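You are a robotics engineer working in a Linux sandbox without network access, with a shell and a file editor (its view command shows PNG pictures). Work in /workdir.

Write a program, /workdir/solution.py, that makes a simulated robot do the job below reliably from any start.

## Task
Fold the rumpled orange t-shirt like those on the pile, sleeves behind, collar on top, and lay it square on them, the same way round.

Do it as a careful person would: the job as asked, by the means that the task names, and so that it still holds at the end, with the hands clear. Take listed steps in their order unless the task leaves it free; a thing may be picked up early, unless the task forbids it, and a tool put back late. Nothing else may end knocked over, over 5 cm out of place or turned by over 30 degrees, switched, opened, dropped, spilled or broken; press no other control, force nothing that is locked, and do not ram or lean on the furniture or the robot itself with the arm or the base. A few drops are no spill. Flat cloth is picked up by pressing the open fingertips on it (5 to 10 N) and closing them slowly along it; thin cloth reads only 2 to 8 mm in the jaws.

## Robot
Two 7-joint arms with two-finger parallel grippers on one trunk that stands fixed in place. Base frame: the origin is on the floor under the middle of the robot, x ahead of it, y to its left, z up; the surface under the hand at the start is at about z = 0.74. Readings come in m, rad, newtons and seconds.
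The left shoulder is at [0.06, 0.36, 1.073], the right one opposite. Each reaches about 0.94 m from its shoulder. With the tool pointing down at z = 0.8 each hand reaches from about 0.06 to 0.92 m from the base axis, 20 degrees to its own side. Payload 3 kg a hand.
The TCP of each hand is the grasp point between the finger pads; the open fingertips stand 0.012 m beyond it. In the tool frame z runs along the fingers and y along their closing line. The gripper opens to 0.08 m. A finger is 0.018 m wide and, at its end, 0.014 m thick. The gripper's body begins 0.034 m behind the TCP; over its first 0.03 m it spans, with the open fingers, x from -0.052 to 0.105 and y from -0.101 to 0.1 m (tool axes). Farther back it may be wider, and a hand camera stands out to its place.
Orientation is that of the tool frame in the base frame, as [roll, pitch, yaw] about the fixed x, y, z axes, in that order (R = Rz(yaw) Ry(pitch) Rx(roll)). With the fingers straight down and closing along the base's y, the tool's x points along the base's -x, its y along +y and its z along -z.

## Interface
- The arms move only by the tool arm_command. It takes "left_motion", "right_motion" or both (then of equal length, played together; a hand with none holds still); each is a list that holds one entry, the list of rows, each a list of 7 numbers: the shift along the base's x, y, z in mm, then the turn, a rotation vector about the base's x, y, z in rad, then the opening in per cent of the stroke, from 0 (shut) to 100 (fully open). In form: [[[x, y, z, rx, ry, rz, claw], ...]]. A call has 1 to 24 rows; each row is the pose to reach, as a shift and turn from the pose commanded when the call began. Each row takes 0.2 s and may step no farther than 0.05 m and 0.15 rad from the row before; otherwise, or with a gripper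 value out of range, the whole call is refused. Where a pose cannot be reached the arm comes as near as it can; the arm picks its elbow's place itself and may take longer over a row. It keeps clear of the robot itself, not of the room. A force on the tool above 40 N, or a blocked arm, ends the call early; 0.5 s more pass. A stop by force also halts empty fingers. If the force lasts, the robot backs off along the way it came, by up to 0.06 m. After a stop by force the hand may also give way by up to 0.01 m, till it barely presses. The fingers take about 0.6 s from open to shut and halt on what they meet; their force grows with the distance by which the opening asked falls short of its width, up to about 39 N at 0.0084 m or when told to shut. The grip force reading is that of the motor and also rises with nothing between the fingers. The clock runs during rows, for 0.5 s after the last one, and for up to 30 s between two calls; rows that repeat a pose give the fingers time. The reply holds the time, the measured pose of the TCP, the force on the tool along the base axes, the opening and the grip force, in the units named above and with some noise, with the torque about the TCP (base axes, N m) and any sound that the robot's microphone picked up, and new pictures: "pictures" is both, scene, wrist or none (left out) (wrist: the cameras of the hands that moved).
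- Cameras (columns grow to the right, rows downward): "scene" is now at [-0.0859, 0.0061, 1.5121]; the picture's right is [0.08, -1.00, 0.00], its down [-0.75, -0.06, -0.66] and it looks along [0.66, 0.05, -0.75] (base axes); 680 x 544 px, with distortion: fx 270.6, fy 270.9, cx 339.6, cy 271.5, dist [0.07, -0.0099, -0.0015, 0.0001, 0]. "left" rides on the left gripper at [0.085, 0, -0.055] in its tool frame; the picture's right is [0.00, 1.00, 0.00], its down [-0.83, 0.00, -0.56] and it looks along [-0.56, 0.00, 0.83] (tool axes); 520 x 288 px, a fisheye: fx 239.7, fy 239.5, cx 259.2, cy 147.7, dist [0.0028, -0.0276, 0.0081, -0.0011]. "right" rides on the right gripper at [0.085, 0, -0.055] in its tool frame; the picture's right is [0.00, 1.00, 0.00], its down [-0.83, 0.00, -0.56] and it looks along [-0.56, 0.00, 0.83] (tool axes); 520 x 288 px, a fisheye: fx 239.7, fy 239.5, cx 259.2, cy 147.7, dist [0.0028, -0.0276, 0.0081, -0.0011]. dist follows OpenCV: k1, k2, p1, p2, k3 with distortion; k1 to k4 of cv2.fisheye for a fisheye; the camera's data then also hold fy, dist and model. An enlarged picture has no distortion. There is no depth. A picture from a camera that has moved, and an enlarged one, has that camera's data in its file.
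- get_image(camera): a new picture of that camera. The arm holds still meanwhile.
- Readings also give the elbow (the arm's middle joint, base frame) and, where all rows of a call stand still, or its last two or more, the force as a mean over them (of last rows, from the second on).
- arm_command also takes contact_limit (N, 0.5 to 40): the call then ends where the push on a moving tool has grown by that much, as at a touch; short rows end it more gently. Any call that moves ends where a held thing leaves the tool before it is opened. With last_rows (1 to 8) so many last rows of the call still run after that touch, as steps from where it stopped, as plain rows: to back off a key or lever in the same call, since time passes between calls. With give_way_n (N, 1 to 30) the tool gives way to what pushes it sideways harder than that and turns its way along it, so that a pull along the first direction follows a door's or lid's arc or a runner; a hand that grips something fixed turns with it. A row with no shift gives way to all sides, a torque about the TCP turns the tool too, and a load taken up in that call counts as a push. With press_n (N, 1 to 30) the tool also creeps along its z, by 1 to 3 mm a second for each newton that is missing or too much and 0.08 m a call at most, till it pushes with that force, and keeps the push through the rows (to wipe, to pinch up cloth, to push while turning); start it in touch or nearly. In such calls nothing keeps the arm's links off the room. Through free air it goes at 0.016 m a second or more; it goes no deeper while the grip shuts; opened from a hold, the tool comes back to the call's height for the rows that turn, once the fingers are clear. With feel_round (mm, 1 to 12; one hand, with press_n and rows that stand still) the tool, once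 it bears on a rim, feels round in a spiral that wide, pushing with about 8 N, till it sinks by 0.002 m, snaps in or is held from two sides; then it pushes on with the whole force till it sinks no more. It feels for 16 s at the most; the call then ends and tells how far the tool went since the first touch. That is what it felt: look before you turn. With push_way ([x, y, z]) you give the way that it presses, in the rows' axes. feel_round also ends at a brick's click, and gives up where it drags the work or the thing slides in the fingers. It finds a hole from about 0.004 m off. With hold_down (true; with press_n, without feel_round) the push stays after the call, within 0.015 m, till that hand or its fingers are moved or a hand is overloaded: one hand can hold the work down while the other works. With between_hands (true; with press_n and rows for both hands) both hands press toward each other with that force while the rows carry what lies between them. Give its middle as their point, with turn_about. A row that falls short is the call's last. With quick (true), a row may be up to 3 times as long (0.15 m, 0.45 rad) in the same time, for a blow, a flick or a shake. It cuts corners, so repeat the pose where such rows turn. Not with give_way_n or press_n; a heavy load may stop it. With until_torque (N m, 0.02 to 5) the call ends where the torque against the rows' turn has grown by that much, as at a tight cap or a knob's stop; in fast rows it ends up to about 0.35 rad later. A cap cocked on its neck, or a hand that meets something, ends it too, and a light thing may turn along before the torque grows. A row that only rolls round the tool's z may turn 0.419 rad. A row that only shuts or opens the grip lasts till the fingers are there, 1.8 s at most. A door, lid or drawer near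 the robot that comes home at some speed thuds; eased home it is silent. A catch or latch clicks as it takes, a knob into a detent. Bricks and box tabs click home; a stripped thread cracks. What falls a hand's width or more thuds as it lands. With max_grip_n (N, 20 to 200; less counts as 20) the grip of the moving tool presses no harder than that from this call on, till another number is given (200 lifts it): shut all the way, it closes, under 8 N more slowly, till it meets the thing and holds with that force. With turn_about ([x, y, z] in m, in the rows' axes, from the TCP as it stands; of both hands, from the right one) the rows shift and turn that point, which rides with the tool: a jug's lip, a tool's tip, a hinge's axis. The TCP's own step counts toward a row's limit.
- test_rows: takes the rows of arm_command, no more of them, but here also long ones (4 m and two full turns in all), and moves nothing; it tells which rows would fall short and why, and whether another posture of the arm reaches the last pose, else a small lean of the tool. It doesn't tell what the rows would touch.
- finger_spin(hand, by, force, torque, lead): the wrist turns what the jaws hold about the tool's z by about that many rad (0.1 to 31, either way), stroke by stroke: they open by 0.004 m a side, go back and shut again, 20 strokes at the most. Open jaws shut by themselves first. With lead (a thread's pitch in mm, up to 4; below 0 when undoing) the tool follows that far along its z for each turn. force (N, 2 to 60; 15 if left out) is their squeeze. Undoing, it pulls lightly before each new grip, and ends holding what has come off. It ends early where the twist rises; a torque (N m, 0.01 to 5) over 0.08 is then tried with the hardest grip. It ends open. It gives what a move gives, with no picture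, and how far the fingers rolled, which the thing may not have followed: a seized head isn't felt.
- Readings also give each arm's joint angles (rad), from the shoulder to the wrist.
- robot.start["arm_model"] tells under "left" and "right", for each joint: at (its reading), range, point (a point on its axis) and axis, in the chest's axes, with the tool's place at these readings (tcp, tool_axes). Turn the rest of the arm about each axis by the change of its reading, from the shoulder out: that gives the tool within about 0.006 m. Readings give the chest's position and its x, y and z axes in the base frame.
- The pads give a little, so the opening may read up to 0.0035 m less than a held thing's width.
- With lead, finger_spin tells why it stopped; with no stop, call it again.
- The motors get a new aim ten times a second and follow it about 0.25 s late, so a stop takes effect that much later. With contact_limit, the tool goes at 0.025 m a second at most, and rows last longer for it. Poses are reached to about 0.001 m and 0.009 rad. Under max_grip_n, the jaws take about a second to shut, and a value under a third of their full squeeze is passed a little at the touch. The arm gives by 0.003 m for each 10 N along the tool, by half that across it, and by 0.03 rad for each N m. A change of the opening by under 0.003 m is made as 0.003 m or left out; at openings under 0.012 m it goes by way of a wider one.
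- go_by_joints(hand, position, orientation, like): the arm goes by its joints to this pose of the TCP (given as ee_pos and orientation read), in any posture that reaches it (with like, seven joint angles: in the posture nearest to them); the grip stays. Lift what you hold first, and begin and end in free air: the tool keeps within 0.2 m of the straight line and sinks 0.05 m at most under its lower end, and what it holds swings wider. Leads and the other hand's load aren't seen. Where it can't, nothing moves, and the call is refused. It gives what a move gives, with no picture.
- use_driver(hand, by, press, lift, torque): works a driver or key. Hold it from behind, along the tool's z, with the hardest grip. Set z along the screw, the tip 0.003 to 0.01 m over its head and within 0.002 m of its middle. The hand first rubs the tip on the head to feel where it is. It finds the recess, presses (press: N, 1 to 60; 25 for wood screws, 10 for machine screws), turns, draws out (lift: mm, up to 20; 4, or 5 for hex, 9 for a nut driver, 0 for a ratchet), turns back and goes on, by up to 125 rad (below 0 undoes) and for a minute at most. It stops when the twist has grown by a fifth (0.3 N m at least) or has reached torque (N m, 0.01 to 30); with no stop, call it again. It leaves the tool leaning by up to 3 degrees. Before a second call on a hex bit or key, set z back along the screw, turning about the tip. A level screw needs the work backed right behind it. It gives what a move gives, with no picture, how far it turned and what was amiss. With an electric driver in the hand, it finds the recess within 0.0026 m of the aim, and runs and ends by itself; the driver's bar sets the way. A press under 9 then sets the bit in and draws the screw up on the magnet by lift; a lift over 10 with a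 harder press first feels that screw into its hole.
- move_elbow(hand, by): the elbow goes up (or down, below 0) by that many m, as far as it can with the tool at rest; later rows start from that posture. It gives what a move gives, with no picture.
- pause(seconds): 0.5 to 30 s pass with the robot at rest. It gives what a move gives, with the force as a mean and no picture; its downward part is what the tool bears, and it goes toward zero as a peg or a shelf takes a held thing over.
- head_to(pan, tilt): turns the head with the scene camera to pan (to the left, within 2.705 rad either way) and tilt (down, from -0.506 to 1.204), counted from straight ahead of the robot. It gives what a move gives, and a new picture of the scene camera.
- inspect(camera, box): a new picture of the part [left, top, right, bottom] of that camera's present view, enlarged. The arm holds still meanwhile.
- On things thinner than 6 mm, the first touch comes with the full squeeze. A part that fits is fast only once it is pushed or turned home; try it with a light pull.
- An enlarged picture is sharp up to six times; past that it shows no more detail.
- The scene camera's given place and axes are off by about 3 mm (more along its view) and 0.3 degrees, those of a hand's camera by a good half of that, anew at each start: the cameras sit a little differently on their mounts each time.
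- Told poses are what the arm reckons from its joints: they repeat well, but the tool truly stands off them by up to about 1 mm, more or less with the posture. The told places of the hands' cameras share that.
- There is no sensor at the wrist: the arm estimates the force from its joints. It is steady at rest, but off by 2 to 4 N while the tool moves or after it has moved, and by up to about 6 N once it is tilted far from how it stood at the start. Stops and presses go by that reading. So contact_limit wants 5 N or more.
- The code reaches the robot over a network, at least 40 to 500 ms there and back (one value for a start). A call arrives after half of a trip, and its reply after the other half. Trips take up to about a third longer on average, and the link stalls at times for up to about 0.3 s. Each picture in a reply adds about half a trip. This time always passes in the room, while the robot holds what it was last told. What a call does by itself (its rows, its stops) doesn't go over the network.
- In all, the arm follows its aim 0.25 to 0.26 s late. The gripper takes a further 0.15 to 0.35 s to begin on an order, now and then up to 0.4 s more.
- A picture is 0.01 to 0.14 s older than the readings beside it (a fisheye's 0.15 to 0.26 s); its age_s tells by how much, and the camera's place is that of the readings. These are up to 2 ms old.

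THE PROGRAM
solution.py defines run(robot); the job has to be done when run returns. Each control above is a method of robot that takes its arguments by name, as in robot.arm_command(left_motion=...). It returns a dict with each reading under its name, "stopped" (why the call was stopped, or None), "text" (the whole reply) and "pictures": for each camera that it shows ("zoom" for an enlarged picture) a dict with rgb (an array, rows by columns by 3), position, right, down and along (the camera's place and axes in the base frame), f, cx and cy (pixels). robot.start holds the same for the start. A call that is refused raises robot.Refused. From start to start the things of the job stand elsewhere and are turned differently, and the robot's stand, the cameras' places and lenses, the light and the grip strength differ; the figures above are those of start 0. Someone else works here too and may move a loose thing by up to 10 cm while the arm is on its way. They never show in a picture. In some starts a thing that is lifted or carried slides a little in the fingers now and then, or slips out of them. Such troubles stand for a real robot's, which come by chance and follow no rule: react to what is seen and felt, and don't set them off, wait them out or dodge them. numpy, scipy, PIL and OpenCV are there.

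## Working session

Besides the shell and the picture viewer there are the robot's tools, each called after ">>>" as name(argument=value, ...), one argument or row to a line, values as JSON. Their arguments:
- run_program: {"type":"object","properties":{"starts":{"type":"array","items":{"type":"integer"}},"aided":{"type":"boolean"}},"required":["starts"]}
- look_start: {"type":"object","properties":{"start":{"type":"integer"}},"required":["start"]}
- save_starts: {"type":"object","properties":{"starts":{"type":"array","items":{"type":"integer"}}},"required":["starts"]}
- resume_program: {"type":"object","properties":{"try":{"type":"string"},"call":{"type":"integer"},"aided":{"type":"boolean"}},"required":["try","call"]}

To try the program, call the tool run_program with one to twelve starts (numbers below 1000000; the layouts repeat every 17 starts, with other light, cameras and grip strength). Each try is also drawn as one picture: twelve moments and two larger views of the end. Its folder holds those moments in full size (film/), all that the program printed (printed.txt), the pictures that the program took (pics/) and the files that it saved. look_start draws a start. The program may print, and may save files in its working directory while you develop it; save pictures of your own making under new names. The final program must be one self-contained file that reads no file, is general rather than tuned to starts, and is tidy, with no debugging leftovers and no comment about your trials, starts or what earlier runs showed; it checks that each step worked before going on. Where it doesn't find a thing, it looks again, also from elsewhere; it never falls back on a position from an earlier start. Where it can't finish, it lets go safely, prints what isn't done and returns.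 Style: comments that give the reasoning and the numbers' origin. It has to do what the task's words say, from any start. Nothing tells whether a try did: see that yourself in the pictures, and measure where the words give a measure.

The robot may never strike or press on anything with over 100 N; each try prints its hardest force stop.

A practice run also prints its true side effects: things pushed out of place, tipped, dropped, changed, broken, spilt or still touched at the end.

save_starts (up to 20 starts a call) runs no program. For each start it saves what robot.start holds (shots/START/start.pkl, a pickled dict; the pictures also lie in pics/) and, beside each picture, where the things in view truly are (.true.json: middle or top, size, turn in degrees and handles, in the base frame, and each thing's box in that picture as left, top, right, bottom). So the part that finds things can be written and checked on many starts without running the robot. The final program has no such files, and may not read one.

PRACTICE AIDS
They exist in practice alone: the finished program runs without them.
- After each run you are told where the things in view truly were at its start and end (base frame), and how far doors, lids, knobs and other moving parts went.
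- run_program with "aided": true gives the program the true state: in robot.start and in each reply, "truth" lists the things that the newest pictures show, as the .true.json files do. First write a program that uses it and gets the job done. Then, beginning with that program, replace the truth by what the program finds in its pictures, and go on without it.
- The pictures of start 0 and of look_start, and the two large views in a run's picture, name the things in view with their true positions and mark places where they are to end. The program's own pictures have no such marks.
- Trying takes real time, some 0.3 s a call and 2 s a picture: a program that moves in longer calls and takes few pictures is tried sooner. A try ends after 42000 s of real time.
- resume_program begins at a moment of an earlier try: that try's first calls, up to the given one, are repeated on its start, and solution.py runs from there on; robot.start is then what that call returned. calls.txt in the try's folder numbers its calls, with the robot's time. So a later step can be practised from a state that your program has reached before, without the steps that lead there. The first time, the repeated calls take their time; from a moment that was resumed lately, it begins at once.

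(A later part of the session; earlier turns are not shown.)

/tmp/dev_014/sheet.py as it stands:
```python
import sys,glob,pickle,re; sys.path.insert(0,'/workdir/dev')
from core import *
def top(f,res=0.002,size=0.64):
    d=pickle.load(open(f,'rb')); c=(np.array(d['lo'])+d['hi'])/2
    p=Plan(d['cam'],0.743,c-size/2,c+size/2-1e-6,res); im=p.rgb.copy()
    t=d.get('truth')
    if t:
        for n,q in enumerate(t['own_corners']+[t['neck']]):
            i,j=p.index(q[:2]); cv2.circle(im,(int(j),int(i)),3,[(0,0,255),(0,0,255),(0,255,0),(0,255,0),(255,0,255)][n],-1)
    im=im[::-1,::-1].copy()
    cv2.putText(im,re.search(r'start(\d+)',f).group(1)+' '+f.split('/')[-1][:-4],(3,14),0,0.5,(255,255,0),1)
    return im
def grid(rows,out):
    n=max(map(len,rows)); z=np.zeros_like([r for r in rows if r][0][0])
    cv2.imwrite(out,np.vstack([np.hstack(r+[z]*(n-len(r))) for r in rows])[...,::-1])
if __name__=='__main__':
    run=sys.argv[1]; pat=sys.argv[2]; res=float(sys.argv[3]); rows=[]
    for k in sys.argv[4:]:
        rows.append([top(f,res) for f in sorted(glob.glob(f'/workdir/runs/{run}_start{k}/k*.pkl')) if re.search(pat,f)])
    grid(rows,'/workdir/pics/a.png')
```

```bash
cd /workdir/dev; cat d_job.py
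```

```text
# ---------------------------------------------------------------- the job

BITE = 0.034         # cloth that a pinch gathers from the edge: the 16 mm inset and half of the opening
CARRY_U = 0.066      # the packet is carried so far to each side of its middle, just outside the collar
ROUNDING = 0.006     # a folded shirt's rounded edges lie this much wider and longer than its top is seen


class Job(Worker):
    def __init__(self, robot):
        super().__init__(robot)
        self.attempts = 2
        self.rounds = 0
        self.faults = []
        self.home = None     # where the pile belongs, while it is slid away
        self.loaded = False  # whether the shirt has been laid on the pile

    # ------------------------------------------------------------ unfolding

    def spread_out(self):
        """Gets the shirt flat and face down at the site, collar toward the robot."""
        done, failed = [], []
        while True:
            shape = self.look()
            flat = shape.flat_frame()
            face_up = flat is not None and shape.print_centre() is not None
            if flat is not None and not face_up and self.at_site(flat):
                return shape, flat
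            self.rounds -= 1
            if self.rounds < 0:
                raise GiveUp("the shirt could not be spread out")
            turned_over = face_up and self.at_site(flat)
            kind, grips, turn = ("rope", None, 0) if turned_over else self.choose_hold(shape, done, failed)
            DEV("HOLD", kind, round(turn, 2), "face up" if turned_over else "")  #DEV
            try:
                if grips:
                    self.pinch(grips, 0.004 if kind == "hem" else 0.008)
                    self.lay_flat(kind, turn)
                elif turned_over:
                    # The wearer's left side must come to the right hand, and that is where a rope's held end goes.
                    self.lay_rope(shape.edge(flat, -1, SLEEVE_V))
                else:
                    # After a failure, another side of the cloth is tried.
                    self.lay_rope(self.true_tip(shape, way(2.0 * (failed.count("rope") // 2))))
                done, failed = done + [kind], []
            except Mishap as mishap:
                DEV("MISHAP", mishap)  #DEV
                failed.append(kind)
                if self.recover():
                    done, failed = done + ["rope"], []

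    def at_site(self, frame):
        return abs(wrap(frame.angle - self.site.angle - math.pi)) < 0.3 and dist(frame.place([0, LENGTH]), self.site.origin) < 0.07

    def choose_hold(self, shape, done, failed):
        """The best two-handed hold that the outline offers, its grips and the turn that squares it; else a rope."""
        across = normal(way(self.site.angle))
        ends = [shape.tip(across), shape.tip(-across)]
        holds = [("hem", shape.hem_corners() if done[-3:] != ["hem"] * 3 else None)]
        if done[-1:] == ["rope"]:
            holds.append(("ends", ends))
        elif done[-1:] == ["ends"] or done[-2:] == ["ends", "sleeves"]:
            # The ends were a sleeve and the opposite hem corner. The other sleeve hung lowest and now lies
            # farthest out; of the two ends, its fellow is the one farther from it.
            far = shape.tip(way(self.site.angle))
            holds.append(("sleeves", [far, max(ends, key=lambda end: dist(end.xy, far.xy))]))
        for kind, spots in holds:
            if spots is None or failed.count(kind) > 1:
                continue
            line = unit(spots[0].xy - spots[1].xy)
            turn = wrap(heading(across) - heading(line if line[1] > 0 else -line))
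            # With one hand behind the other, the arms would meet.
            grips = self.grip_pair(spots, turn) if abs(line[1]) > 0.3 else None
            if grips:
                return kind, grips, turn
        return "rope", None, 0

    def true_tip(self, shape, toward):
        """The cloth's tip on one side. The scene camera casts high folds over it, so a hand's camera looks too."""
        plan = shape.plan
        xy = shape.tip(toward).xy - toward * 0.05
        hand = next((h for h in HANDS if self.viewpoints(h, xy, self.top)), None)
        if hand is None:
            return shape.tip(toward)
        cam = self.look_down(hand, xy, self.top)[0]
        KEEP("tip", cam=cam, lo=xy - 0.2, hi=xy + 0.2)  #DEV
        top_view = Plan(cam, plan.z, plan.low, plan.xy[-1, -1] + plan.cell / 2)
        unseen = ~top_view.seen | (np.linalg.norm(plan.xy - xy, axis=-1) > 0.14)
        return (plan.shapes(shape.mask & (top_view.orange | unseen)) or [shape])[0].tip(toward)

    def lay_rope(self, spot, rise=0.0):
        """Hangs the shirt from one point and lays it out in a line, which puts the point farthest from it at the other end."""
        options = [(grip.cost + (0.5 if hand == "right" else 0), hand, grip)
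                   for hand in HANDS for grip in self.grips(hand, spot, rise=rise)[:1]]
        if not options:
            raise Mishap("the cloth's tip is out of reach")
        _, hand, grip = min(options, key=lambda o: o[0])
        DEV("ROPE", hand, spot.xy.round(3), spot.inward.round(2))  #DEV
        self.park([h for h in HANDS if h != hand])
        self.pinch({hand: grip}, 0.01)
        self.trail(hand)

    def trail(self, hand):
        """Lays what one hand holds across the site, the held end to the right. It hangs about 0.5 m long."""
        arms = self.arms
        now = arms.pose[hand].pos
        self.carry({hand: arms.aim(hand, at(now, max(now[2], self.top + 0.15)))})
        start = next((u for u in np.arange(0.28, 0, -0.02) if in_reach(hand, self.above(self.site.place([u, 0.15]), 0.53))), 0)
        end = next((u for u in np.arange(-0.23, 0, 0.02) if self.pile.beyond(self.site.place([u, 0.15])) > 0.08), 0)
        path = [(start, 0.53), (start - 0.06, 0.42), (end + 0.06, 0.05), (end, 0.02)]
        self.carry(*({hand: arms.aim(hand, self.above(self.site.place([u, 0.15]), height))} for u, height in path))
        self.let_go([hand])

    def lay_flat(self, kind, turn):
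        """Hangs the shirt between both hands and draws it out on the site, so that friction smooths it."""
        arms, site = self.arms, self.site
        yaw = {h: arms.pose[h].yaw + turn for h in HANDS}
        width = dist(arms.pose["left"].pos, arms.pose["right"].pos)

        def line(v, height, lean=(0.0, 0.0)):
            return {h: arms.aim(h, self.above(site.place([SIDE[h] * width / 2, v]), height), yaw[h], lean=lean) for h in HANDS}

        def out_to(v, height):
            lines = [line(v - back, height) for back in np.arange(0, 0.15, 0.01)]
            return next((poses for poses in lines if all(in_reach(h, poses[h].pos) for h in HANDS)), lines[-1])

        self.carry({h: arms.aim(h, arms.pose[h].pos + UP * 0.12) for h in HANDS})
        # Each path starts with the lower end just free and slants down, dragging it some 5 cm.
        if kind == "hem":
            back = -way(site.angle)
            path = [line(0.15, 0.46), line(-0.06, 0.44, back * 0.5), line(0.35, 0.06), line(LENGTH - 0.024, 0.012)]
        else:
            self.carry(line(0.25, 0.42))
            width = 0.56
            arms.try_move({**line(0.25, 0.42), "step": 0.01}, contact_limit=6)
            self.check_held(HANDS)
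            width = dist(arms.pose["left"].pos, arms.pose["right"].pos) - 0.012
            path = [line(0.25, 0.42), out_to(0.47, 0.38), line(0.14, 0.05), line(0.09, 0.012)]
        self.carry(*path)
        self.let_go(HANDS)

    def recover(self):
        """Parks the hands after a miss, slip or stop; tells whether cloth that still hung was laid as a rope."""
        arms = self.arms
        hanging = [h for h in HANDS if arms.holds(h) and arms.pose[h].pos[2] > self.top + 0.1][:1]
        try:
            self.let_go([h for h in HANDS if h not in hanging])
            if hanging:
                self.trail(hanging[0])
        except Mishap:
            self.free_hands()
            return False
        return bool(hanging)

    def free_hands(self):
        """Opens and parks one hand at a time, so that neither is in the other's way."""
        for hand in 2 * sorted(HANDS, key=lambda h: -self.arms.pose[h].pos[2]):
            try:
                self.let_go([hand])
            except Mishap:
                self.arms.untwist(hand)

    # ------------------------------------------------------------ folding

    def fold_in(self, hand, spot, frame, lying, line, arch):
        """Carries the side's edge from a spot to the mirror image of where it lay flat; the side follows it."""
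        arms = self.arms
        grips = self.grips(hand, spot, askew=0.9)
        self.pinch(grips and {hand: grips[0]})
        u, v = frame.own(lying.xy)
        start, end = arms.pose[hand].pos[:2], frame.place([math.copysign(1, u) * (2 * line - (abs(u) - BITE)), v])
        arc = [self.above(start + (end - start) * (1 - math.cos(t)) / 2, 0.003 + 0.003 * t + arch * dist(start, end) * math.sin(t))
               for t in np.linspace(0, math.pi, 8)[1:]]
        self.carry(*({hand: arms.aim(hand, pos)} for pos in arc))
        self.let_go([hand])
        return self.look()

    def fold_sides(self, flat, frame):
        """Folds both sides onto the back, each first at the hem and then by its sleeve; returns the strip's outline."""
        shape = flat
        for hand in HANDS:
            side = -SIDE[hand]
            edge = shape.edge(frame, side, VAR["hem_v"])
            shape = self.fold_in(hand, edge, frame, edge, VAR["hem_line"], 0.5)
            # That has drawn the sleeve some 2 cm toward the hem.
            shape = self.fold_in(hand, shape.edge(frame, side, SLEEVE_V - VAR["drawn"]), frame, flat.edge(frame, side, SLEEVE_V), VAR["line"], 0.33)
        widths = np.array([[abs(frame.own(shape.edge(frame, side, v).xy)[0]) for v in np.linspace(0.03, 0.38, 8)] for side in (-1, 1)])
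        DEV("strip", (widths * 1000).round().astype(int).tolist())  #DEV
        self.require(np.ptp(widths, axis=1).max() < 0.032 and abs(widths.sum(0).max() - self.pile.size[0]) < 0.035,
                     "the sides aren't folded straight")
        return shape

    def fold_in_half(self, strip, frame):
        """Lifts the collar end, which draws the hem nearer, and lays it over onto the hem."""
        arms = self.arms
        axis = Frame(frame.place([0, LENGTH]), frame.angle + math.pi)
        uv = axis.own(strip.rim)
        corners = uv[uv[:, 1] < 0.06, 0]
        # Close to the shoulders' corners, the pinches take in the folded sides too, which would else swing open.
        middle, half = (corners.min() + corners.max()) / 2, max(0.072, np.ptp(corners) / 2 - VAR["inset"])
        spots = [Spot(axis.place([u, uv[abs(uv[:, 0] - u) < 0.005, 1].min()]), way(axis.angle), False)
                 for u in (middle + half, middle - half)]
        self.pinch(self.grip_pair(spots, askew=0.3), 0.007)
        held = {h: axis.own(arms.pose[h].pos[:2]) for h in HANDS}
        start = (held["left"] + held["right"]) / 2

        def line(u, v, height, back=0.0):
            return {h: arms.aim(h, self.above(axis.place(held[h] - start + [u, v]), height),
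                                lean=way(arms.pose[h].yaw) * 0.2 - way(axis.angle) * back) for h in HANDS}

        self.carry(line(start[0], start[1] + 0.02, 0.1), line(*start, VAR["lift"]), line(*start, VAR["lift"]))
        u, hem = self.find_hem(axis, start[1])
        # The shoulders end flush with the hem, so the fold comes halfway along the cloth between them.
        land = hem - BITE + VAR["land"]
        radius = (NECK_BASE[1] - 0.01) / 2 - BITE
        fold = land - radius
        DEV("half", start.round(3), round(half, 3), "hem", round(u, 3), round(hem, 3), "fold", round(fold, 3), [arms.gap(h) for h in HANDS])  #DEV
        arc = [line(u, fold + radius * math.sin(t), VAR["low"] + 0.13 * math.cos(t), VAR["lean"] * math.sin(t))
               for t in np.linspace(0, math.pi / 2, 5)[1:]]
        self.carry(line(u, min(start[1], fold), 0.15), *arc)
        self.let_go(HANDS, sweep=way(axis.angle) * VAR["sweep"], rise=VAR["rise"])
        self.look()  #DEV
        packet = self.measure_folded(axis.place([u, hem - 0.1]), self.top + 0.02)
        print_uv = packet.frame.own(packet.print_at)
        self.require(abs(packet.size - self.pile.size - ROUNDING).max() < 0.022 and packet.shape.fill() > 0.86, "the fold isn't square")
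        self.require(abs(print_uv[0]) < 0.018 and packet.size[1] / 2 - print_uv[1] > 0.145, "the collar doesn't lie flat in the middle")
        return packet

    def find_hem(self, axis, v):
        """The middle of the hem's edge, as the hands' cameras see it past the hanging strip."""
        centre = axis.place([0, v + 0.27])
        plans = [Plan(self.eyes.take(h), self.top + 0.008, centre - 0.22, centre + 0.22) for h in HANDS]
        KEEP("hem", cam=plans[0].cam, cams=[p.cam for p in plans], lo=centre - 0.22, hi=centre + 0.22)  #DEV
        within = (abs(axis.own(plans[0].xy) - [0, v + 0.27]) < [0.16, 0.17]).all(-1)
        shapes = plans[0].shapes(within & plans[1].orange)
        if not shapes:
            raise Mishap("the hem isn't where it should be")
        uv = axis.own(shapes[0].rim)
        near_end = uv[uv[:, 1] > uv[:, 1].max() - 0.06]
        u = (near_end[:, 0].min() + near_end[:, 0].max()) / 2
        return u, float(np.median(near_end[abs(near_end[:, 0] - u) < 0.075, 1]))

    # ------------------------------------------------------------ placing

    def fence(self, frame, side, bend, gap=0.0, height=0.0):
        """The right hand's pose with its open fingers along the foot of the pile, to push it toward that side of u.

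        Both fingers bear alike when they stand off the middle by the path's bend times the square
        of the pile's friction radius, 8 cm. The lean keeps the gripper's body over the shirts.
        """
        lean = 0.15 if side > 0 else 0.45
        xy = frame.place([-side * (self.pile.size[0] / 2 + ROUNDING + TIP + gap), side * 0.08**2 * bend])
        return Pose(self.above(xy, 0.003 + height + tilt_rise(lean)), frame.angle + math.pi / 2, side * normal(way(frame.angle)) * lean, 100)

    def loading_place(self, packet):
        """Where both hands can lay the packet on the pile: where it is, or the nearest place that it can be slid to."""
        home = self.pile.frame

        def cost(length, bend):
            frame = home.slid(length, length * bend)
            pile = self.pile.moved(frame)
            far = stretch("left", frame.place([CARRY_U, 0.07]))
            # Up to 0.76 m the left hand reaches upright; beyond that it has to lean more and more.
            total = 0.25 * length + 0.03 * abs(length * bend) + 0.02 * (length > 0) + 0.3 * over(abs(frame.angle) - 0.58) + over(far - 0.76) + 5 * over(far - 0.82)
            total += 5 * over(0.31 - stretch("right", frame.place([-CARRY_U, -0.12])))
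            total += 5 * over(0.03 - self.table.room(pile.corners()).min())
            for share in np.linspace(0, 1, 4) if length else []:
                passing = self.pile.moved(home.slid(share * length, share * length * bend))
                total += 5 * over(0.04 - passing.beyond(packet.shape.rim).min())
                for side in (1, -1):
                    pose = self.fence(passing.frame, side, bend)
                    total += 5 * over(0.33 - stretch("right", pose.pos)) + (not reaches("right", pose.pos, pose.lean))
            return total

        options = [(0.0, 0.0)] + [(length, bend) for length in np.arange(0.06, 0.41, 0.02) for bend in np.arange(-4.5, 4.6, 0.5)]
        length, bend = min(options, key=lambda o: cost(*o))
        DEV("loading", round(length, 2), bend, round(cost(length, bend), 3), "far", stretch("left", home.slid(length, length * bend).place([CARRY_U, 0.07])).round(3))  #DEV
        return home.slid(length, length * bend)

    def slide_pile(self, goal):
        """Pushes the pile to a frame, always square to its side, since a slanting push slips."""
        start = self.pile.frame
        length = dist(start.origin, goal.origin)
        if length < 0.02:
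            return
        side = np.sign(start.own(goal.origin)[0])
        bend = wrap(goal.angle - start.angle) / length
        curve = interpolate.CubicHermiteSpline([0, 1], [start.origin, goal.origin],
                                               [side * normal(way(f.angle)) * length for f in (start, goal)])
        frames = [Frame(curve(s), heading(-side * normal(curve(s, 1)))) for s in np.linspace(0, 1, 9)]

        def pose(frame, *offsets):
            return {"right": self.fence(frame, side, bend, *offsets)}

        self.arms.move(pose(start, 0.025, 0.15), pose(start, 0.025, 0.03), {**pose(start, 0.025), "rows": 2})
        self.arms.move({**pose(start), "step": 0.012}, *({**pose(f), "step": 0.02} for f in frames[1:]),
                       pose(goal), pose(goal, 0.025), pose(goal, 0.025, 0.12))
        self.pile = self.pile.moved(goal)

    def lay_on_pile(self, packet):
        """Hangs the packet from its collar end, both halves in each pinch, and lays it down from the fold on."""
        arms, pile = self.arms, self.pile
        turn = wrap(pile.frame.angle - packet.frame.angle)
        # The pinches stand well in from the end, to find the hem under the shoulders.
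        spots = [Spot(packet.frame.place([u, packet.size[1] / 2 - VAR["deep"]]), -way(packet.frame.angle), False)
                 for u in (CARRY_U, -CARRY_U)]
        self.pinch(self.grip_pair(spots, turn, askew=0.3, claw=60, splay=0.28), 0.012)
        held = {h: packet.frame.own(arms.pose[h].pos[:2]) for h in HANDS}
        yaw = {h: arms.pose[h].yaw - packet.frame.angle for h in HANDS}
        hang = held["left"][1] + packet.size[1] / 2

        def line(frame, back, height):
            return {h: arms.aim(h, self.above(frame.place(held[h] - [0, back]), height), yaw[h] + frame.angle,
                                lean=way(yaw[h] + frame.angle) * 0.3) for h in HANDS}

        lifted = line(packet.frame, 0.095, hang + 0.13)
        self.carry(line(packet.frame, 0.0, 0.06), line(packet.frame, 0.045, 0.14), line(packet.frame, 0.095, 0.2), lifted, lifted)
        DEV("hanging", round(hang, 3), [arms.gap(h) for h in HANDS])  #DEV
        self.require(self.hangs_short(), "the packet has fallen open")
        rise = pile.top - self.top
        target = Frame(pile.frame.place([0, VAR["past"]]), packet.frame.angle + turn)
        self.carry(*(line(target, 1.12 * hang, rise + hang + clear) for clear in (0.055, 0.03)))
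        self.loaded = True
        self.carry(*(line(target, back * hang, rise + height * hang) for back, height in ((0.69, 0.75), (0.24, 0.37), (0, 0.125))))
        self.let_go(HANDS, 45, sweep=way(pile.frame.angle) * VAR["sweep2"])

    def hangs_short(self):
        """Whether the scene camera sees no cloth in the lowest 7 cm under the hands."""
        ends = [self.arms.pose[h].pos[:2] for h in HANDS]
        points = np.array([at(xy, self.top + z) for xy in np.linspace(*ends, 12) for z in np.linspace(0.01, 0.07, 7)])
        wide = self.overview()
        KEEP("raw", cam=self.eyes.enlarged(0.88, points[0, :2] - 0.25, points[0, :2] + 0.2).cam)  #DEV
        eye = wide.cam["position"]
        cast = eye[:2] + (points[:, :2] - eye[:2]) * (eye[2] - wide.z) / (eye[2] - points[:, 2:])
        DEV("hangs", wide.read(wide.orange & self.beside_pile(wide), cast).mean())  #DEV
        return wide.read(wide.orange & self.beside_pile(wide), cast).mean() < 0.1

    def check_on_pile(self, packet):
        """The outline tells what overhangs the pile, and the print whether the packet lies back from an edge."""
        pile = self.pile
        laid = self.measure_folded(pile.frame.origin, pile.top + 0.02)
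        uv = pile.frame.own(laid.shape.rim)
        off = pile.frame.own(laid.print_at) - packet.frame.own(packet.print_at)
        DEV("laid", "low", uv.min(0).round(3), "high", uv.max(0).round(3), "off", off.round(3))  #DEV
        self.require(laid.top > pile.top + 0.008 and pile.beyond(laid.shape.rim).max() < 0.025 and abs(off).max() < 0.02,
                     "the shirt doesn't lie square on the pile")

    def place(self, packet):
        self.pile = self.measure_folded(self.pile.frame.origin, self.pile.top)
        self.home = self.pile.frame
        self.slide_pile(self.loading_place(packet))
        if self.pile.frame is not self.home:
            self.pile = self.measure_folded(self.pile.frame.origin, self.pile.top)
        self.lay_on_pile(packet)
        self.check_on_pile(packet)

    def return_pile(self):
        if self.home is not None:
            self.slide_pile(self.home)
            self.home = None
        self.park()

    def take_off_pile(self):
        """Lifts a badly laid shirt straight off the pile by its collar end."""
        pile = self.pile
        spot = Spot(pile.frame.place([0, 0.07]), -way(pile.frame.angle), False)
        self.loaded = False
        self.lay_rope(spot, pile.top - self.top + 0.008)

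    # ------------------------------------------------------------ the whole job

    def require(self, good, fault):
        if not good:
            DEV("FAULT", fault)  #DEV
            if self.attempts > 0:
                raise Mishap(fault)
            self.faults.append(fault)

    def do(self):
        self.survey()
        while True:
            self.attempts -= 1
            self.rounds = 9
            try:
                if self.loaded:
                    self.take_off_pile()
                shape, frame = self.spread_out()
                DEV("FLAT", self.arms.reading["t"])  #DEV
                self.place(self.fold_in_half(self.fold_sides(shape, frame), frame))
                self.return_pile()
                c = self.pile.frame.origin; KEEP("endraw", cam=self.eyes.enlarged(0.79, c - 0.16, c + 0.16).cam)  #DEV
                return
            except Mishap as mishap:
                DEV("RESTART", mishap)  #DEV
                self.recover()
                self.return_pile()
                if self.attempts == 0:
                    raise


VAR = {}


def VARY(k):  #DEV
    half = (dict(lean=0.3, low=0.02, rise=0.02, sweep=0.03), dict(lean=0.0, low=0.016, rise=0.0, sweep=0.04), dict(lean=0.2, low=0.017, rise=0.0, sweep=0.04))[k % 3]  #DEV
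    return dict(**half, sweep2=(0.03, 0.0)[k % 2], land=(0.026, 0.036)[k // 2 % 2])  #DEV


def run(robot):
    k = layout(robot)  #DEV
    VAR.update(lift=0.24, hem_v=0.045, hem_line=0.084, line=0.09, drawn=0.022, inset=0.018, deep=0.012, past=0.003)  #DEV
    VAR.update(VARY(k))  #DEV
    DEV(k, VAR)  #DEV
    job = Job(robot)
    try:
        job.do()
    except (Mishap, GiveUp) as reason:
        print("Not done:", reason)
        DEV("NOT DONE", reason)  #DEV
        job.free_hands()
    for fault in job.faults:
        print("Not done neatly:", fault)
```

```bash
cd /workdir/dev; cat xbase.py; echo ------; cat x2.py; echo ------; cat x3.py; echo -----; cat v.py; cat build.sh; cat show.py; python3 show.py 025 400 4
```

```text
def quick(robot):
    """A job without the survey (resume experiments)."""
    job = Job(robot)
    job.top = 0.7403
    job.park()
    job.eyes.take("scene")
    xy, yaw, _ = _PILE[0][0]; DEV(_PILE[0])
    f = Frame(np.array(xy), math.radians(yaw + 90))
    job.pile = Folded(f, np.array([0.177, 0.213]), 0.778, f.place([0, -0.058]), None)
    job.site = choose_site(job.table, job.pile)
    return job


def snap(job, name, lo=(0.25, -0.35), hi=(0.85, 0.35), z=0.9):
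    cam = job.eyes.enlarged(z, np.array(lo), np.array(hi)).cam
    KEEP(name, cam=cam, lo=np.array(lo), hi=np.array(hi))
------


def finish(job, name="end"):
    c = job.pile.frame.origin
    job.park()
    KEEP("raw", cam=job.eyes.enlarged(0.79, c - 0.15, c + 0.15).cam)
    cam = job.look_down("right", c, 0.8)[0]
    KEEP("folded", cam=cam, lo=c - 0.2, hi=c + 0.2)
    job.park()


def arc(start, length, turn):
    return Frame(start.origin + normal(way(start.angle + turn / 2)) * length * np.sinc(turn / 2 / math.pi), start.angle + turn)


def slide(job, goal, side):
    arms, hand, start = job.arms, "right", job.pile.frame
    length = dist(start.origin, goal.origin)
    curve = interpolate.CubicHermiteSpline([0, 1], [start.origin, goal.origin], [side * normal(way(f.angle)) * length for f in (start, goal)])
    half = 0.0945
    v = side * 0.08**2 * wrap(goal.angle - start.angle) / length
    lean = 0.15 if side > 0 else 0.45

    def pose(share, back=0.0, height=0.0):
        f = Frame(curve(share), heading(-side * normal(curve(share, 1))))
        xy = f.place([-side * (half + 0.012 + back), v])
        return {hand: Pose(job.above(xy, 0.003 + TIP * (math.cos(lean) - 1) + HALF_FINGER * math.sin(lean) + height), f.angle + math.pi / 2, side * normal(way(f.angle)) * lean, 100)}
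    arms.move(pose(0, 0.025, 0.15), pose(0, 0.025, 0.03), {**pose(0, 0.025), "rows": 2})
    arms.move({**pose(0), "step": 0.012}, *({**pose(s), "step": 0.02} for s in np.linspace(0, 1, 9)[1:]), pose(1), pose(1, 0.025), pose(1, 0.025, 0.12))
    job.pile = job.pile._replace(frame=goal, print_at=goal.place(start.own(job.pile.print_at)))
    job.park([hand])
    job.eyes.take("scene")
    DEV("slid", goal, _PILE[0])


def two_hands(job, pk, size, end):
    """end=-1: fold end, +1: collar end"""
    arms, pile = job.arms, job.pile.frame
    turn = wrap(pile.angle - pk.angle)
    spots = [Spot(pk.place([u, end * (size[1] / 2 - (0.012 if end > 0 else 0))]), -end * way(pk.angle), False) for u in (0.066, -0.066)]
    job.pinch(job.grip_pair(spots, turn, askew=0.3, claw=60, splay=0.22), 0.012)
    held = {h: pk.own(arms.pose[h].pos[:2]) for h in HANDS}
    yaw = {h: arms.pose[h].yaw for h in HANDS}
    P = job.pile.top - job.top

    def line(f, v, height, lean=0.0):
        y = {h: yaw[h] + wrap(f.angle - pk.angle) for h in HANDS}
        return {h: arms.aim(h, job.above(f.place([held[h][0], end * v]), height), y[h], lean=way(y[h]) * (0.22 if h == 'left' else 0.1) - end * way(f.angle) * lean) for h in HANDS}
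    job.carry(line(pk, 0.07, 0.06), line(pk, 0.02, 0.14), line(pk, -0.03, 0.2), line(pk, -0.03, 0.27))
    stages = [line(pile, -0.105, P + 0.22, 0.2), line(pile, -0.105, P + 0.195, 0.2)]
    for far in (0, 0.5):
        rows = {h + "_motion": [[[*map(float, (st[h].pos + [far, 0, 0] - arms.pose[h].pos) * 1000), *map(float, (st[h].rotation() * arms.pose[h].rotation().inv()).as_rotvec()), 0] for st in stages]] for h in HANDS}
        DEV({k: v for k, v in arms.robot.test_rows(**rows).items() if k != "truth"})
    job.carry(*stages)
    c = pile.origin
    job.carry(line(pile, -0.03, P + 0.125, 0.2), line(pile, 0.045, P + 0.06, 0.35), line(pile, 0.085, P + 0.018, 0.35))
    job.let_go(HANDS, 45, sweep=end * way(pile.angle) * 0.03)


def run(robot):
    job = quick(robot)
    pk, size = Frame(np.array([0.515, 0.136]), math.radians(-36)), (0.183, 0.204)
    try:
        EXP(job, pk, size)
    except Mishap as m:
        print(m)
------


def strip_frame(strip):
    f, size = strip.box()
    if way(f.angle)[0] > 0:
        f = f._replace(angle=f.angle + math.pi)
    return Frame(f.place([0, -size[1] / 2]), f.angle)


def fold_onto_pile(job, strip, frame, hang=0.39, hem=0.095, drawn=0.215, land=0.026):
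    arms, pile = job.arms, job.pile
    axis = Frame(frame.place([0, LENGTH]), frame.angle + math.pi)
    uv = axis.own(strip.rim)
    corners = uv[uv[:, 1] < 0.06, 0]
    middle, half = (corners.min() + corners.max()) / 2, max(0.074, np.ptp(corners) / 2 - 0.018)
    spots = [Spot(axis.place([u, uv[abs(uv[:, 0] - u) < 0.005, 1].min()]), way(axis.angle), False) for u in (middle + half, middle - half)]
    job.pinch(job.grip_pair(spots, askew=0.3), 0.007)
    here = Frame((arms.pose["left"].pos + arms.pose["right"].pos)[:2] / 2, axis.angle)
    held = {h: here.own(arms.pose[h].pos[:2]) for h in HANDS}
    yaw = {h: arms.pose[h].yaw - axis.angle for h in HANDS}
    target = Frame(pile.frame.origin, axis.angle + wrap(pile.frame.angle - axis.angle))
    rise = pile.top + 0.005 - job.top

    def line(f, v, height, splay=0.3, back=0.0):
        return {h: arms.aim(h, job.above(f.place(held[h] + [0, v]), height), yaw[h] + f.angle,
                            lean=way(yaw[h] + f.angle) * splay - way(f.angle) * back) for h in HANDS}
    up = line(here, 0.25, hang + rise + 0.04)
    job.carry(line(here, 0.03, 0.1, 0.0), line(here, 0.13, 0.28, 0.15), up, up)
    c = here.place([0, 0.25])
    KEEP("raw", cam=job.eyes.enlarged(0.95, c - 0.25, c + 0.25).cam)
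    over_pile = line(target, hem, hang + rise + 0.04)
    job.carry(over_pile, {**over_pile, "rows": 4})
    c = target.place([0, hem])
    KEEP("raw", cam=job.eyes.enlarged(0.95, c - 0.25, c + 0.25).cam)
    job.carry({**line(target, hem, hang + rise), "step": 0.02}, {**line(target, hem - drawn, rise + 0.2), "step": 0.03})
    for h in HANDS:
        KEEP("raw", cam=job.eyes.take(h))
    end = hem - BITE + land
    radius = (NECK_BASE[1] - 0.01) / 2 - BITE
    arc = [line(target, end - radius + radius * math.sin(t), rise + 0.02 + 0.13 * math.cos(t), 0.3, 0.25 * math.sin(t)) for t in np.linspace(0, math.pi / 2, 5)]
    job.carry(*arc)
    job.let_go(HANDS, sweep=way(target.angle) * 0.03)


def run(robot):
    job = quick(robot)
    strip = job.look()
    frame = strip_frame(strip)
    try:
        job.slide_pile(job.pile.frame.slid(*SLIDE))
        job.pile = job.measure_folded(job.pile.frame.origin, job.pile.top)
        fold_onto_pile(job, strip, frame, **OPT)
        finish(job)
    except Mishap as m:
        print(m)
-----
SLIDE=(0.19,0.1); OPT={}
#!/bin/bash
cd /workdir/dev
cat a_head.py log.py b_eyes.py c_hands.py d_job.py "$@" > ../solution.py
# show.py FOLDER cell_px columns [from]: plans (raw for *_raw) of all kept pictures
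import sys; sys.path.insert(0,'/workdir/dev')
from sheet import *
def raw(f,n):
    im=pickle.load(open(f,'rb'))['cam']['rgb']; k=n/max(im.shape[:2]); im=cv2.resize(im,None,fx=k,fy=k,interpolation=cv2.INTER_AREA)
    out=np.zeros((n,n,3),np.uint8); out[:im.shape[0],:im.shape[1]]=im[:n,:n]; cv2.putText(out,f.split('/')[-1][:-4],(3,14),0,0.5,(255,255,0),1); return out
def tile(f,n,size):
    return raw(f,n) if 'raw' in f else top(f,size/n,size,False)
if __name__=='__main__':
    n=int(sys.argv[2]); c=int(sys.argv[3]); size=float(sys.argv[4]) if len(sys.argv)>4 else 0.56
    fs=[f for r in sys.argv[1].split(',') for f in sorted(glob.glob(f'/workdir/runs/{r}*/k*.pkl'))[int(sys.argv[5]) if len(sys.argv)>5 else 0:]]
    ims=[tile(f,n,size) for f in fs]; grid([ims[i:i+c] for i in range(0,len(ims),c)])
    print([(f.split('/')[-1][:3],(pickle.load(open(f,'rb')).get('truth') or {}).get('top_z')) for f in fs])
[('k01', 0.781), ('k02', 0.781), ('k03', 1.213), ('k04', 1.216), ('k05', 0.987), ('k06', 0.986)]
```

View /workdir/pics/a.png

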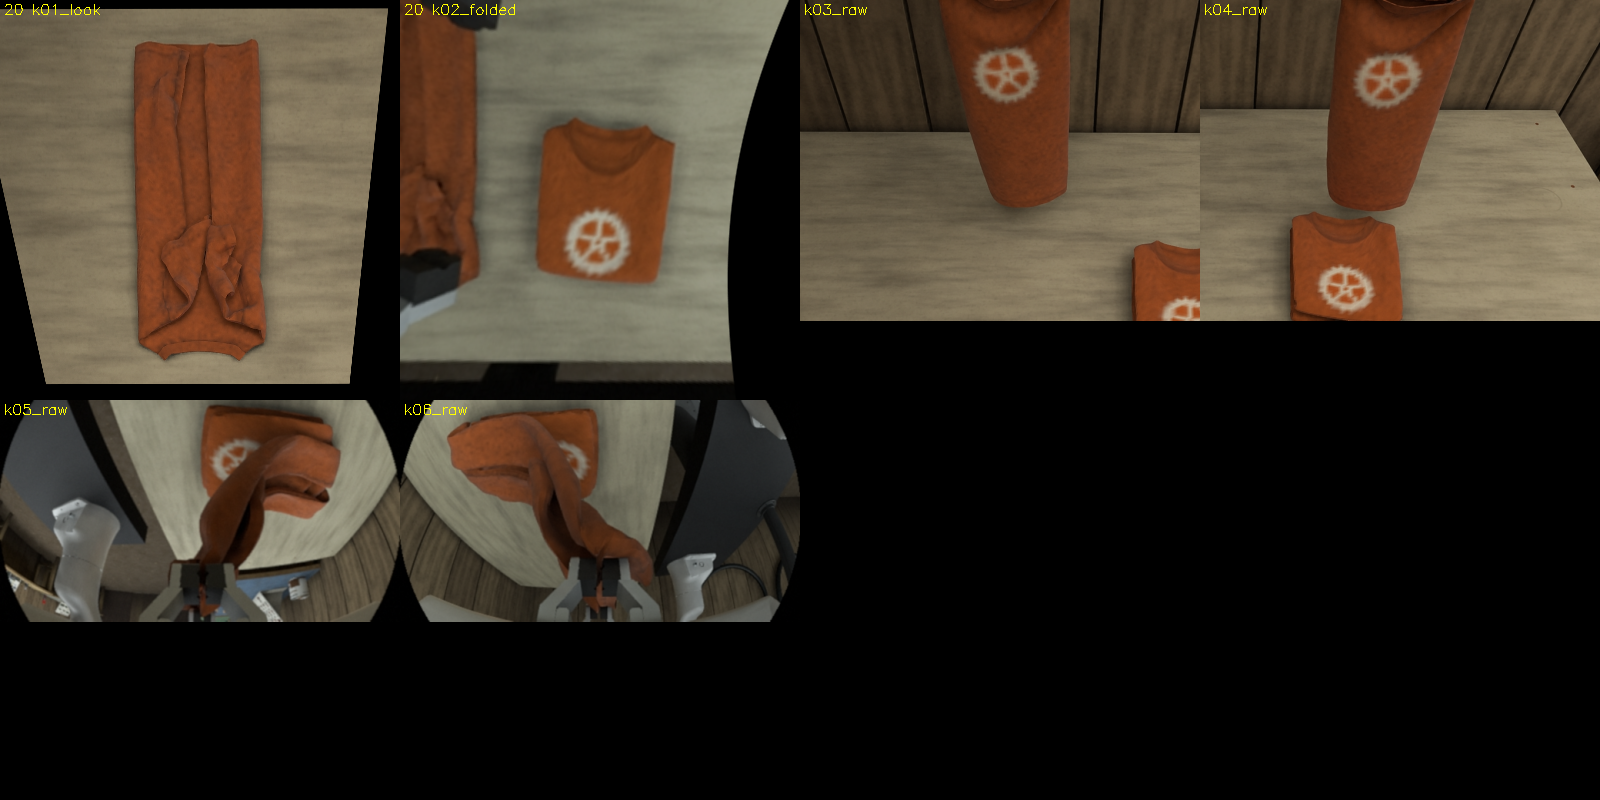

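View /workdir/runs/025_start20/film.png

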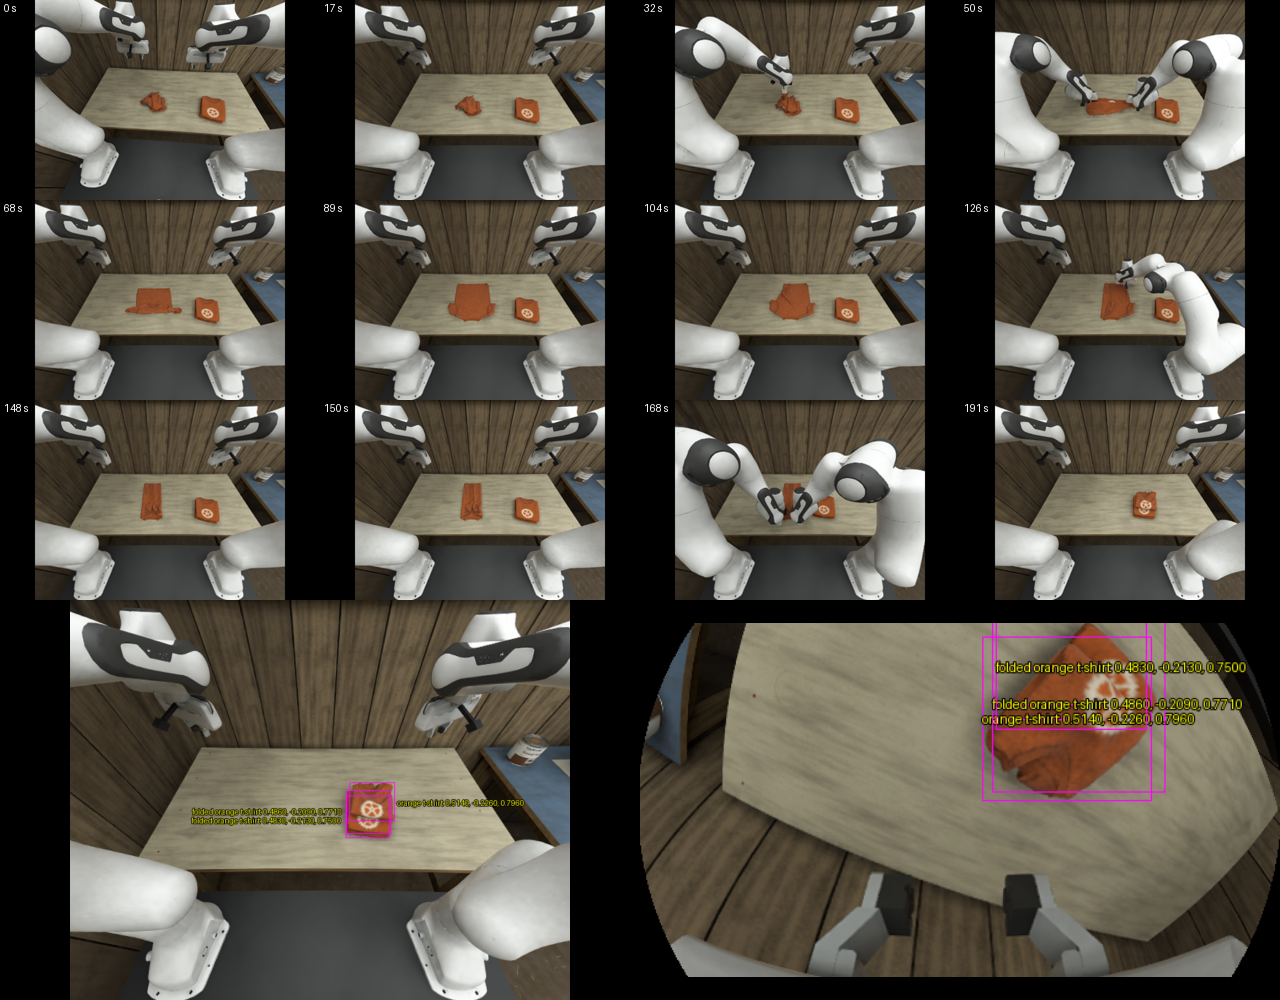

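```bash
cd /workdir/runs/025_start20; cut -c1-330 full.txt | tail -45; ls; ls film
```

```text
[([0.452, -0.391], -104.0, 0), ([0.45, -0.39], -106.0, 0)]
site 0.345 0.07 -0.0 0.041
   keep 1 look [([0.452, -0.391], -104.0, 0), ([0.45, -0.39], -106.0, 0)]
[1594s t=152.9] 12 rows   | r [0.4235, -0.5196, 0.7557] err=1 yaw=1.33 lean=0.15 F=[1.6, 0.2, 0.2] gap=0.0794 g=0.1 q=[0.2, 0.4, -0.5, 2.6, 1.1, 0.4, -2.6]
      T [[0.769, 0.088, 0.749], [0.769, 0.054, 0.757], [0.454, 0.013, 0.752], [0.48, 0.118, 0.753]] [0.359, 0.064, 0.742] 0.5 0.781
[1608s t=158.4] 24 rows   | r [0.4719, -0.3347, 0.8768] err=1 yaw=1.43 lean=0.15 F=[3.7, 1.7, -0.4] gap=0.0794 g=0.1 q=[0.7, -0.0, -0.7, 2.7, 0.3, 0.4, -1.7]
      T [[0.769, 0.088, 0.749], [0.769, 0.054, 0.757], [0.454, 0.013, 0.752], [0.48, 0.118, 0.753]] [0.359, 0.064, 0.742] 0.5 0.781
[1614s t=161.2] 7 rows   | r [0.5474, -0.1583, 1.0716] err=2 yaw=1.42 lean=0.42 F=[1.0, 0.0, -2.1] gap=0.0794 g=0.0 q=[0.8, 0.1, -0.3, 1.9, -0.3, 1.4, -0.8]
      T [[0.769, 0.088, 0.749], [0.769, 0.054, 0.757], [0.454, 0.013, 0.752], [0.48, 0.118, 0.753]] [0.359, 0.064, 0.742] 0.5 0.781
[1619s t=163.5] 4 rows   | r [0.4471, -0.1425, 1.0742] err=1 yaw=1.42 lean=0.42 F=[2.6, 0.2, -1.3] gap=0.0794 g=0.1 q=[0.9, -0.1, -0.2, 2.2, -0.3, 1.4, -0.7]
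      T [[0.769, 0.088, 0.749], [0.769, 0.054, 0.757], [0.454, 0.013, 0.752], [0.48, 0.118, 0.753]] [0.359, 0.064, 0.742] 0.5 0.781
   keep 2 folded [([0.486, -0.209], -96.0, 0), ([0.483, -0.213], -97.0, 0)]
folded [ 0.486 -0.209] -6.2 [0.178 0.212] top 0.769 print [ 0.001 -0.056] fill 0.961 juts [0.002 0.002 0.007 0.001] [([0.486, -0.209], -96.0, 0), ([0.483, -0.213], -97.0, 0)]
[1645s t=167.8] 13 rows   | l [0.3762, 0.1449, 0.7628] err=1 yaw=-1.55 lean=0.00 F=[-0.3, -0.2, -0.8] gap=0.0352 g=0.1 q=[0.5, 0.3, 0.0, 2.7, -0.1, 0.1, -0.8] | r [0.3808, -0.004, 0.7639] err=1 yaw=1.59 lean=0.00 F=[1.1, 0.0, -0.3] gap=0.0354 g=0.0 q=[1.0, 0.5, -0.1, 2.4, 0.2, 0.3, -0.9]
      T [[0.769, 0.088, 0.749], [0.769, 0.054, 0.757], [0.454, 0.012, 0.752], [0.479, 0.118, 0.753]] [0.359, 0.064, 0.742] 0.5 0.778
[1672s t=169.2] 4 rows {'press_n': 8, 'push_way': [0, 0, -1]}  | l [0.3767, 0.1445, 0.7564] err=6 yaw=-1.55 lean=0.00 F=[-1.6, -1.3, 4.9] gap=0.0352 g=0.0 q=[0.5, 0.4, 0.0, 2.7, -0.2, 0.1, -0.8] | r [0.3812, -0.0036, 0.7562] err=8 yaw=1.59 lean=0.00 F=[1.0, -1.7, 8.3] gap=0.0352 g=0.0 q=[1.0, 0.5, -0.1, 2.4, 0.2, 0.2, -0.9]
      T [[0.769, 0.088, 0.749], [0.769, 0.054, 0.757], [0.454, 0.011, 0.752], [0.479, 0.118, 0.753]] [0.359, 0.064, 0.742] 0.5 0.777
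[1697s t=170.7] 4 rows {'press_n': 8, 'push_way': [0, 0, -1]}  | l [0.3768, 0.1443, 0.756] err=0 yaw=-1.56 lean=0.01 F=[-0.9, -1.4, 7.9] gap=0.0352 g=0.0 q=[0.5, 0.4, 0.0, 2.7, -0.2, 0.1, -0.8] | r [0.3809, -0.0038, 0.7563] err=0 yaw=1.59 lean=0.01 F=[2.4, -0.8, 6.7] gap=0.0354 g=0.1 q=[1.0, 0.5, -0.1, 2.4, 0.2, 0.2, -0.9]
      T [[0.769, 0.088, 0.749], [0.769, 0.054, 0.757], [0.454, 0.011, 0.752], [0.479, 0.118, 0.753]] [0.359, 0.064, 0.742] 0.5 0.777
   thickness {'left': 3.7, 'right': 4.0} {'left': 0.08, 'right': 0.09}
[1743s t=172.9] 8 rows   | l [0.3857, 0.1447, 0.7562] err=0 yaw=-1.55 lean=0.01 F=[-2.5, -2.1, 8.4] gap=0.0037 g=10.3 q=[0.5, 0.4, 0.0, 2.7, -0.2, 0.1, -0.8] | r [0.3896, -0.003, 0.7563] err=1 yaw=1.59 lean=0.01 F=[1.0, 1.2, 8.6] gap=0.0033 g=10.3 q=[0.9, 0.5, -0.1, 2.4, 0.2, 0.3, -0.9]
      T [[0.767, 0.089, 0.749], [0.766, 0.054, 0.757], [0.448, 0.011, 0.751], [0.474, 0.118, 0.754]] [0.362, 0.072, 0.743] 0.5 0.777
[1787s t=176.3] 14 rows   | l [0.6354, 0.1508, 1.2127] err=3 yaw=-1.55 lean=0.30 F=[0.0, -0.1, -0.9] gap=0.0033 g=9.5 q=[0.2, 0.1, 0.0, 1.6, 0.3, 1.4, -1.3] | r [0.6401, 0.0015, 1.212] err=4 yaw=1.60 lean=0.30 F=[1.8, -0.5, -0.1] gap=0.0031 g=9.4 q=[0.7, 0.3, -0.2, 1.3, 0.4, 1.4, -1.2]
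      T [[0.675, 0.071, 0.81], [0.681, 0.051, 0.815], [0.67, -0.004, 1.109], [0.659, 0.121, 1.076]] [0.616, 0.075, 1.2] 0.1 1.213
   keep 3 raw [([0.486, -0.209], -96.0, 0), ([0.483, -0.213], -97.0, 0)]
[1820s t=179.3] 11 rows   | l [0.5883, -0.1458, 1.2149] err=1 yaw=-1.68 lean=0.32 F=[0.7, -1.1, 0.9] gap=0.0033 g=9.5 q=[0.6, 0.5, 0.2, 1.1, 0.2, 1.4, -1.0] | r [0.5725, -0.2923, 1.2153] err=1 yaw=1.46 lean=0.30 F=[2.1, -0.6, 0.4] gap=0.0031 g=9.4 q=[0.5, -0.2, -0.4, 1.9, 0.2, 1.3, -1.4]
      T [[0.592, -0.231, 0.81], [0.605, -0.253, 0.815], [0.598, -0.309, 1.11], [0.603, -0.181, 1.076]] [0.558, -0.218, 1.201] 0.09 1.216
   keep 4 raw [([0.486, -0.209], -96.0, 0), ([0.483, -0.213], -97.0, 0)]
[1874s t=182.5] 12 rows   | l [0.3742, -0.1229, 0.9856] err=1 yaw=-1.68 lean=0.30 F=[0.9, -0.4, 1.1] gap=0.0033 g=9.9 q=[0.6, 0.1, 0.3, 2.2, 0.3, 0.6, -0.9] | r [0.3595, -0.2707, 0.9859] err=1 yaw=1.46 lean=0.30 F=[1.6, 1.1, 0.2] gap=0.0031 g=9.0 q=[0.4, -0.7, -0.3, 3.0, 0.1, 0.8, -1.4]
      T [[0.6, -0.234, 0.776], [0.61, -0.265, 0.779], [0.411, -0.285, 0.89], [0.433, -0.153, 0.86]] [0.343, -0.194, 0.97] 0.31 0.986
   keep 5 raw [([0.486, -0.209], -96.0, 0), ([0.483, -0.213], -97.0, 0)]
   keep 6 raw [([0.486, -0.209], -96.0, 0), ([0.483, -0.213], -97.0, 0)]
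[1943s t=185.7] 10 rows   | l [0.5817, -0.1453, 0.8064] err=1 yaw=-1.68 lean=0.39 F=[2.9, -2.6, 0.1] gap=0.0033 g=9.3 q=[0.5, 0.9, 0.2, 1.3, 0.3, 0.9, -1.2] | r [0.5651, -0.2928, 0.8067] err=1 yaw=1.46 lean=0.39 F=[0.5, -0.2, 5.4] gap=0.0033 g=9.6 q=[0.5, 0.5, -0.5, 2.2, 0.7, 0.9, -2.0]
      T [[0.6, -0.234, 0.775], [0.606, -0.265, 0.768], [0.489, -0.277, 0.791], [0.457, -0.147, 0.797]] [0.558, -0.222, 0.815] 0.22 0.836
[2021s t=190.7] 22 rows   | l [0.5499, 0.3799, 1.0999] err=0 yaw=-0.50 lean=0.00 F=[-1.2, -2.4, -1.4] gap=0.0343 g=0.0 q=[0.1, -0.2, -0.2, 2.2, -0.0, 1.1, -0.5] | r [0.5499, -0.3803, 1.0994] err=1 yaw=0.50 lean=0.00 F=[2.4, 0.5, -0.9] gap=0.0341 g=0.1 q=[0.6, -0.2, -0.6, 2.2, -0.2, 1.1, -0.4]
      T [[0.6, -0.234, 0.775], [0.61, -0.267, 0.77], [0.488, -0.277, 0.791], [0.456, -0.147, 0.794]] [0.588, -0.236, 0.804] 0.23 0.831
calls.txt
film
film.png
full.txt
k01_look.pkl
k02_folded.pkl
k03_raw.pkl
k04_raw.pkl
k05_raw.pkl
k06_raw.pkl
pics
printed.txt
solution.py
00_0s.png
01_17s.png
02_32s.png
03_50s.png
04_68s.png
05_89s.png
06_104s.png
07_126s.png
08_148s.png
09_150s.png
10_168s.png
11_191s.png
```

```bash
cd /workdir/dev; for r in 018 019 020 021 022; do echo == $r; tail -8 ../runs/${r}_*/solution.py | cut -c1-220; ls ../runs/${r}_*/k*; done; python3 show.py 018,019,020,021,022 300 6
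```

```text
== 018
    pk, size = Frame(np.array([0.515, 0.136]), math.radians(-36)), (0.183, 0.204)
    job.park()
    EXP(job, pk, size)
    finish(job)


def EXP(job, pk, size):
    two_hands(job, pk, size, -1)
== 019
    pk, size = Frame(np.array([0.515, 0.136]), math.radians(-36)), (0.183, 0.204)
    job.park()
    EXP(job, pk, size)
    finish(job)


def EXP(job, pk, size):
    two_hands(job, pk, size, -1)
== 020
    pk, size = Frame(np.array([0.515, 0.136]), math.radians(-36)), (0.183, 0.204)
    job.park()
    EXP(job, pk, size)
    finish(job)


def EXP(job, pk, size):
    two_hands(job, pk, size, 1)
../runs/020_start6/k01_raw.pkl
== 021
    home = job.pile.frame
    slide(job, Frame(np.array([0.525, -0.11]), math.radians(-22)), 1)
    xy, yaw, _ = _PILE[0][0]
    job.pile = job.pile._replace(frame=Frame(np.array(xy), math.radians(yaw + 90)))
    two_hands(job, pk, size, 1)
    finish(job)
    slide(job, home, -1)
    finish(job)
== 022
    home = job.pile.frame
    slide(job, arc(home, 0.1, -0.3), 1)
    xy, yaw, _ = _PILE[0][0]
    job.pile = job.pile._replace(frame=Frame(np.array(xy), math.radians(yaw + 90)))
    two_hands(job, pk, size, 1)
    finish(job)
    slide(job, home, -1)
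    finish(job)
../runs/022_start6/k01_raw.pkl
../runs/022_start6/k02_folded.pkl
../runs/022_start6/k03_raw.pkl
../runs/022_start6/k04_folded.pkl
[('k01', 1.002), ('k01', 0.817), ('k02', 0.817), ('k03', 0.816), ('k04', 0.816)]ls: cannot access '../runs/018_*/k*': No such file or directory
ls: cannot access '../runs/019_*/k*': No such file or directory
ls: cannot access '../runs/021_*/k*': No such file or directory
```

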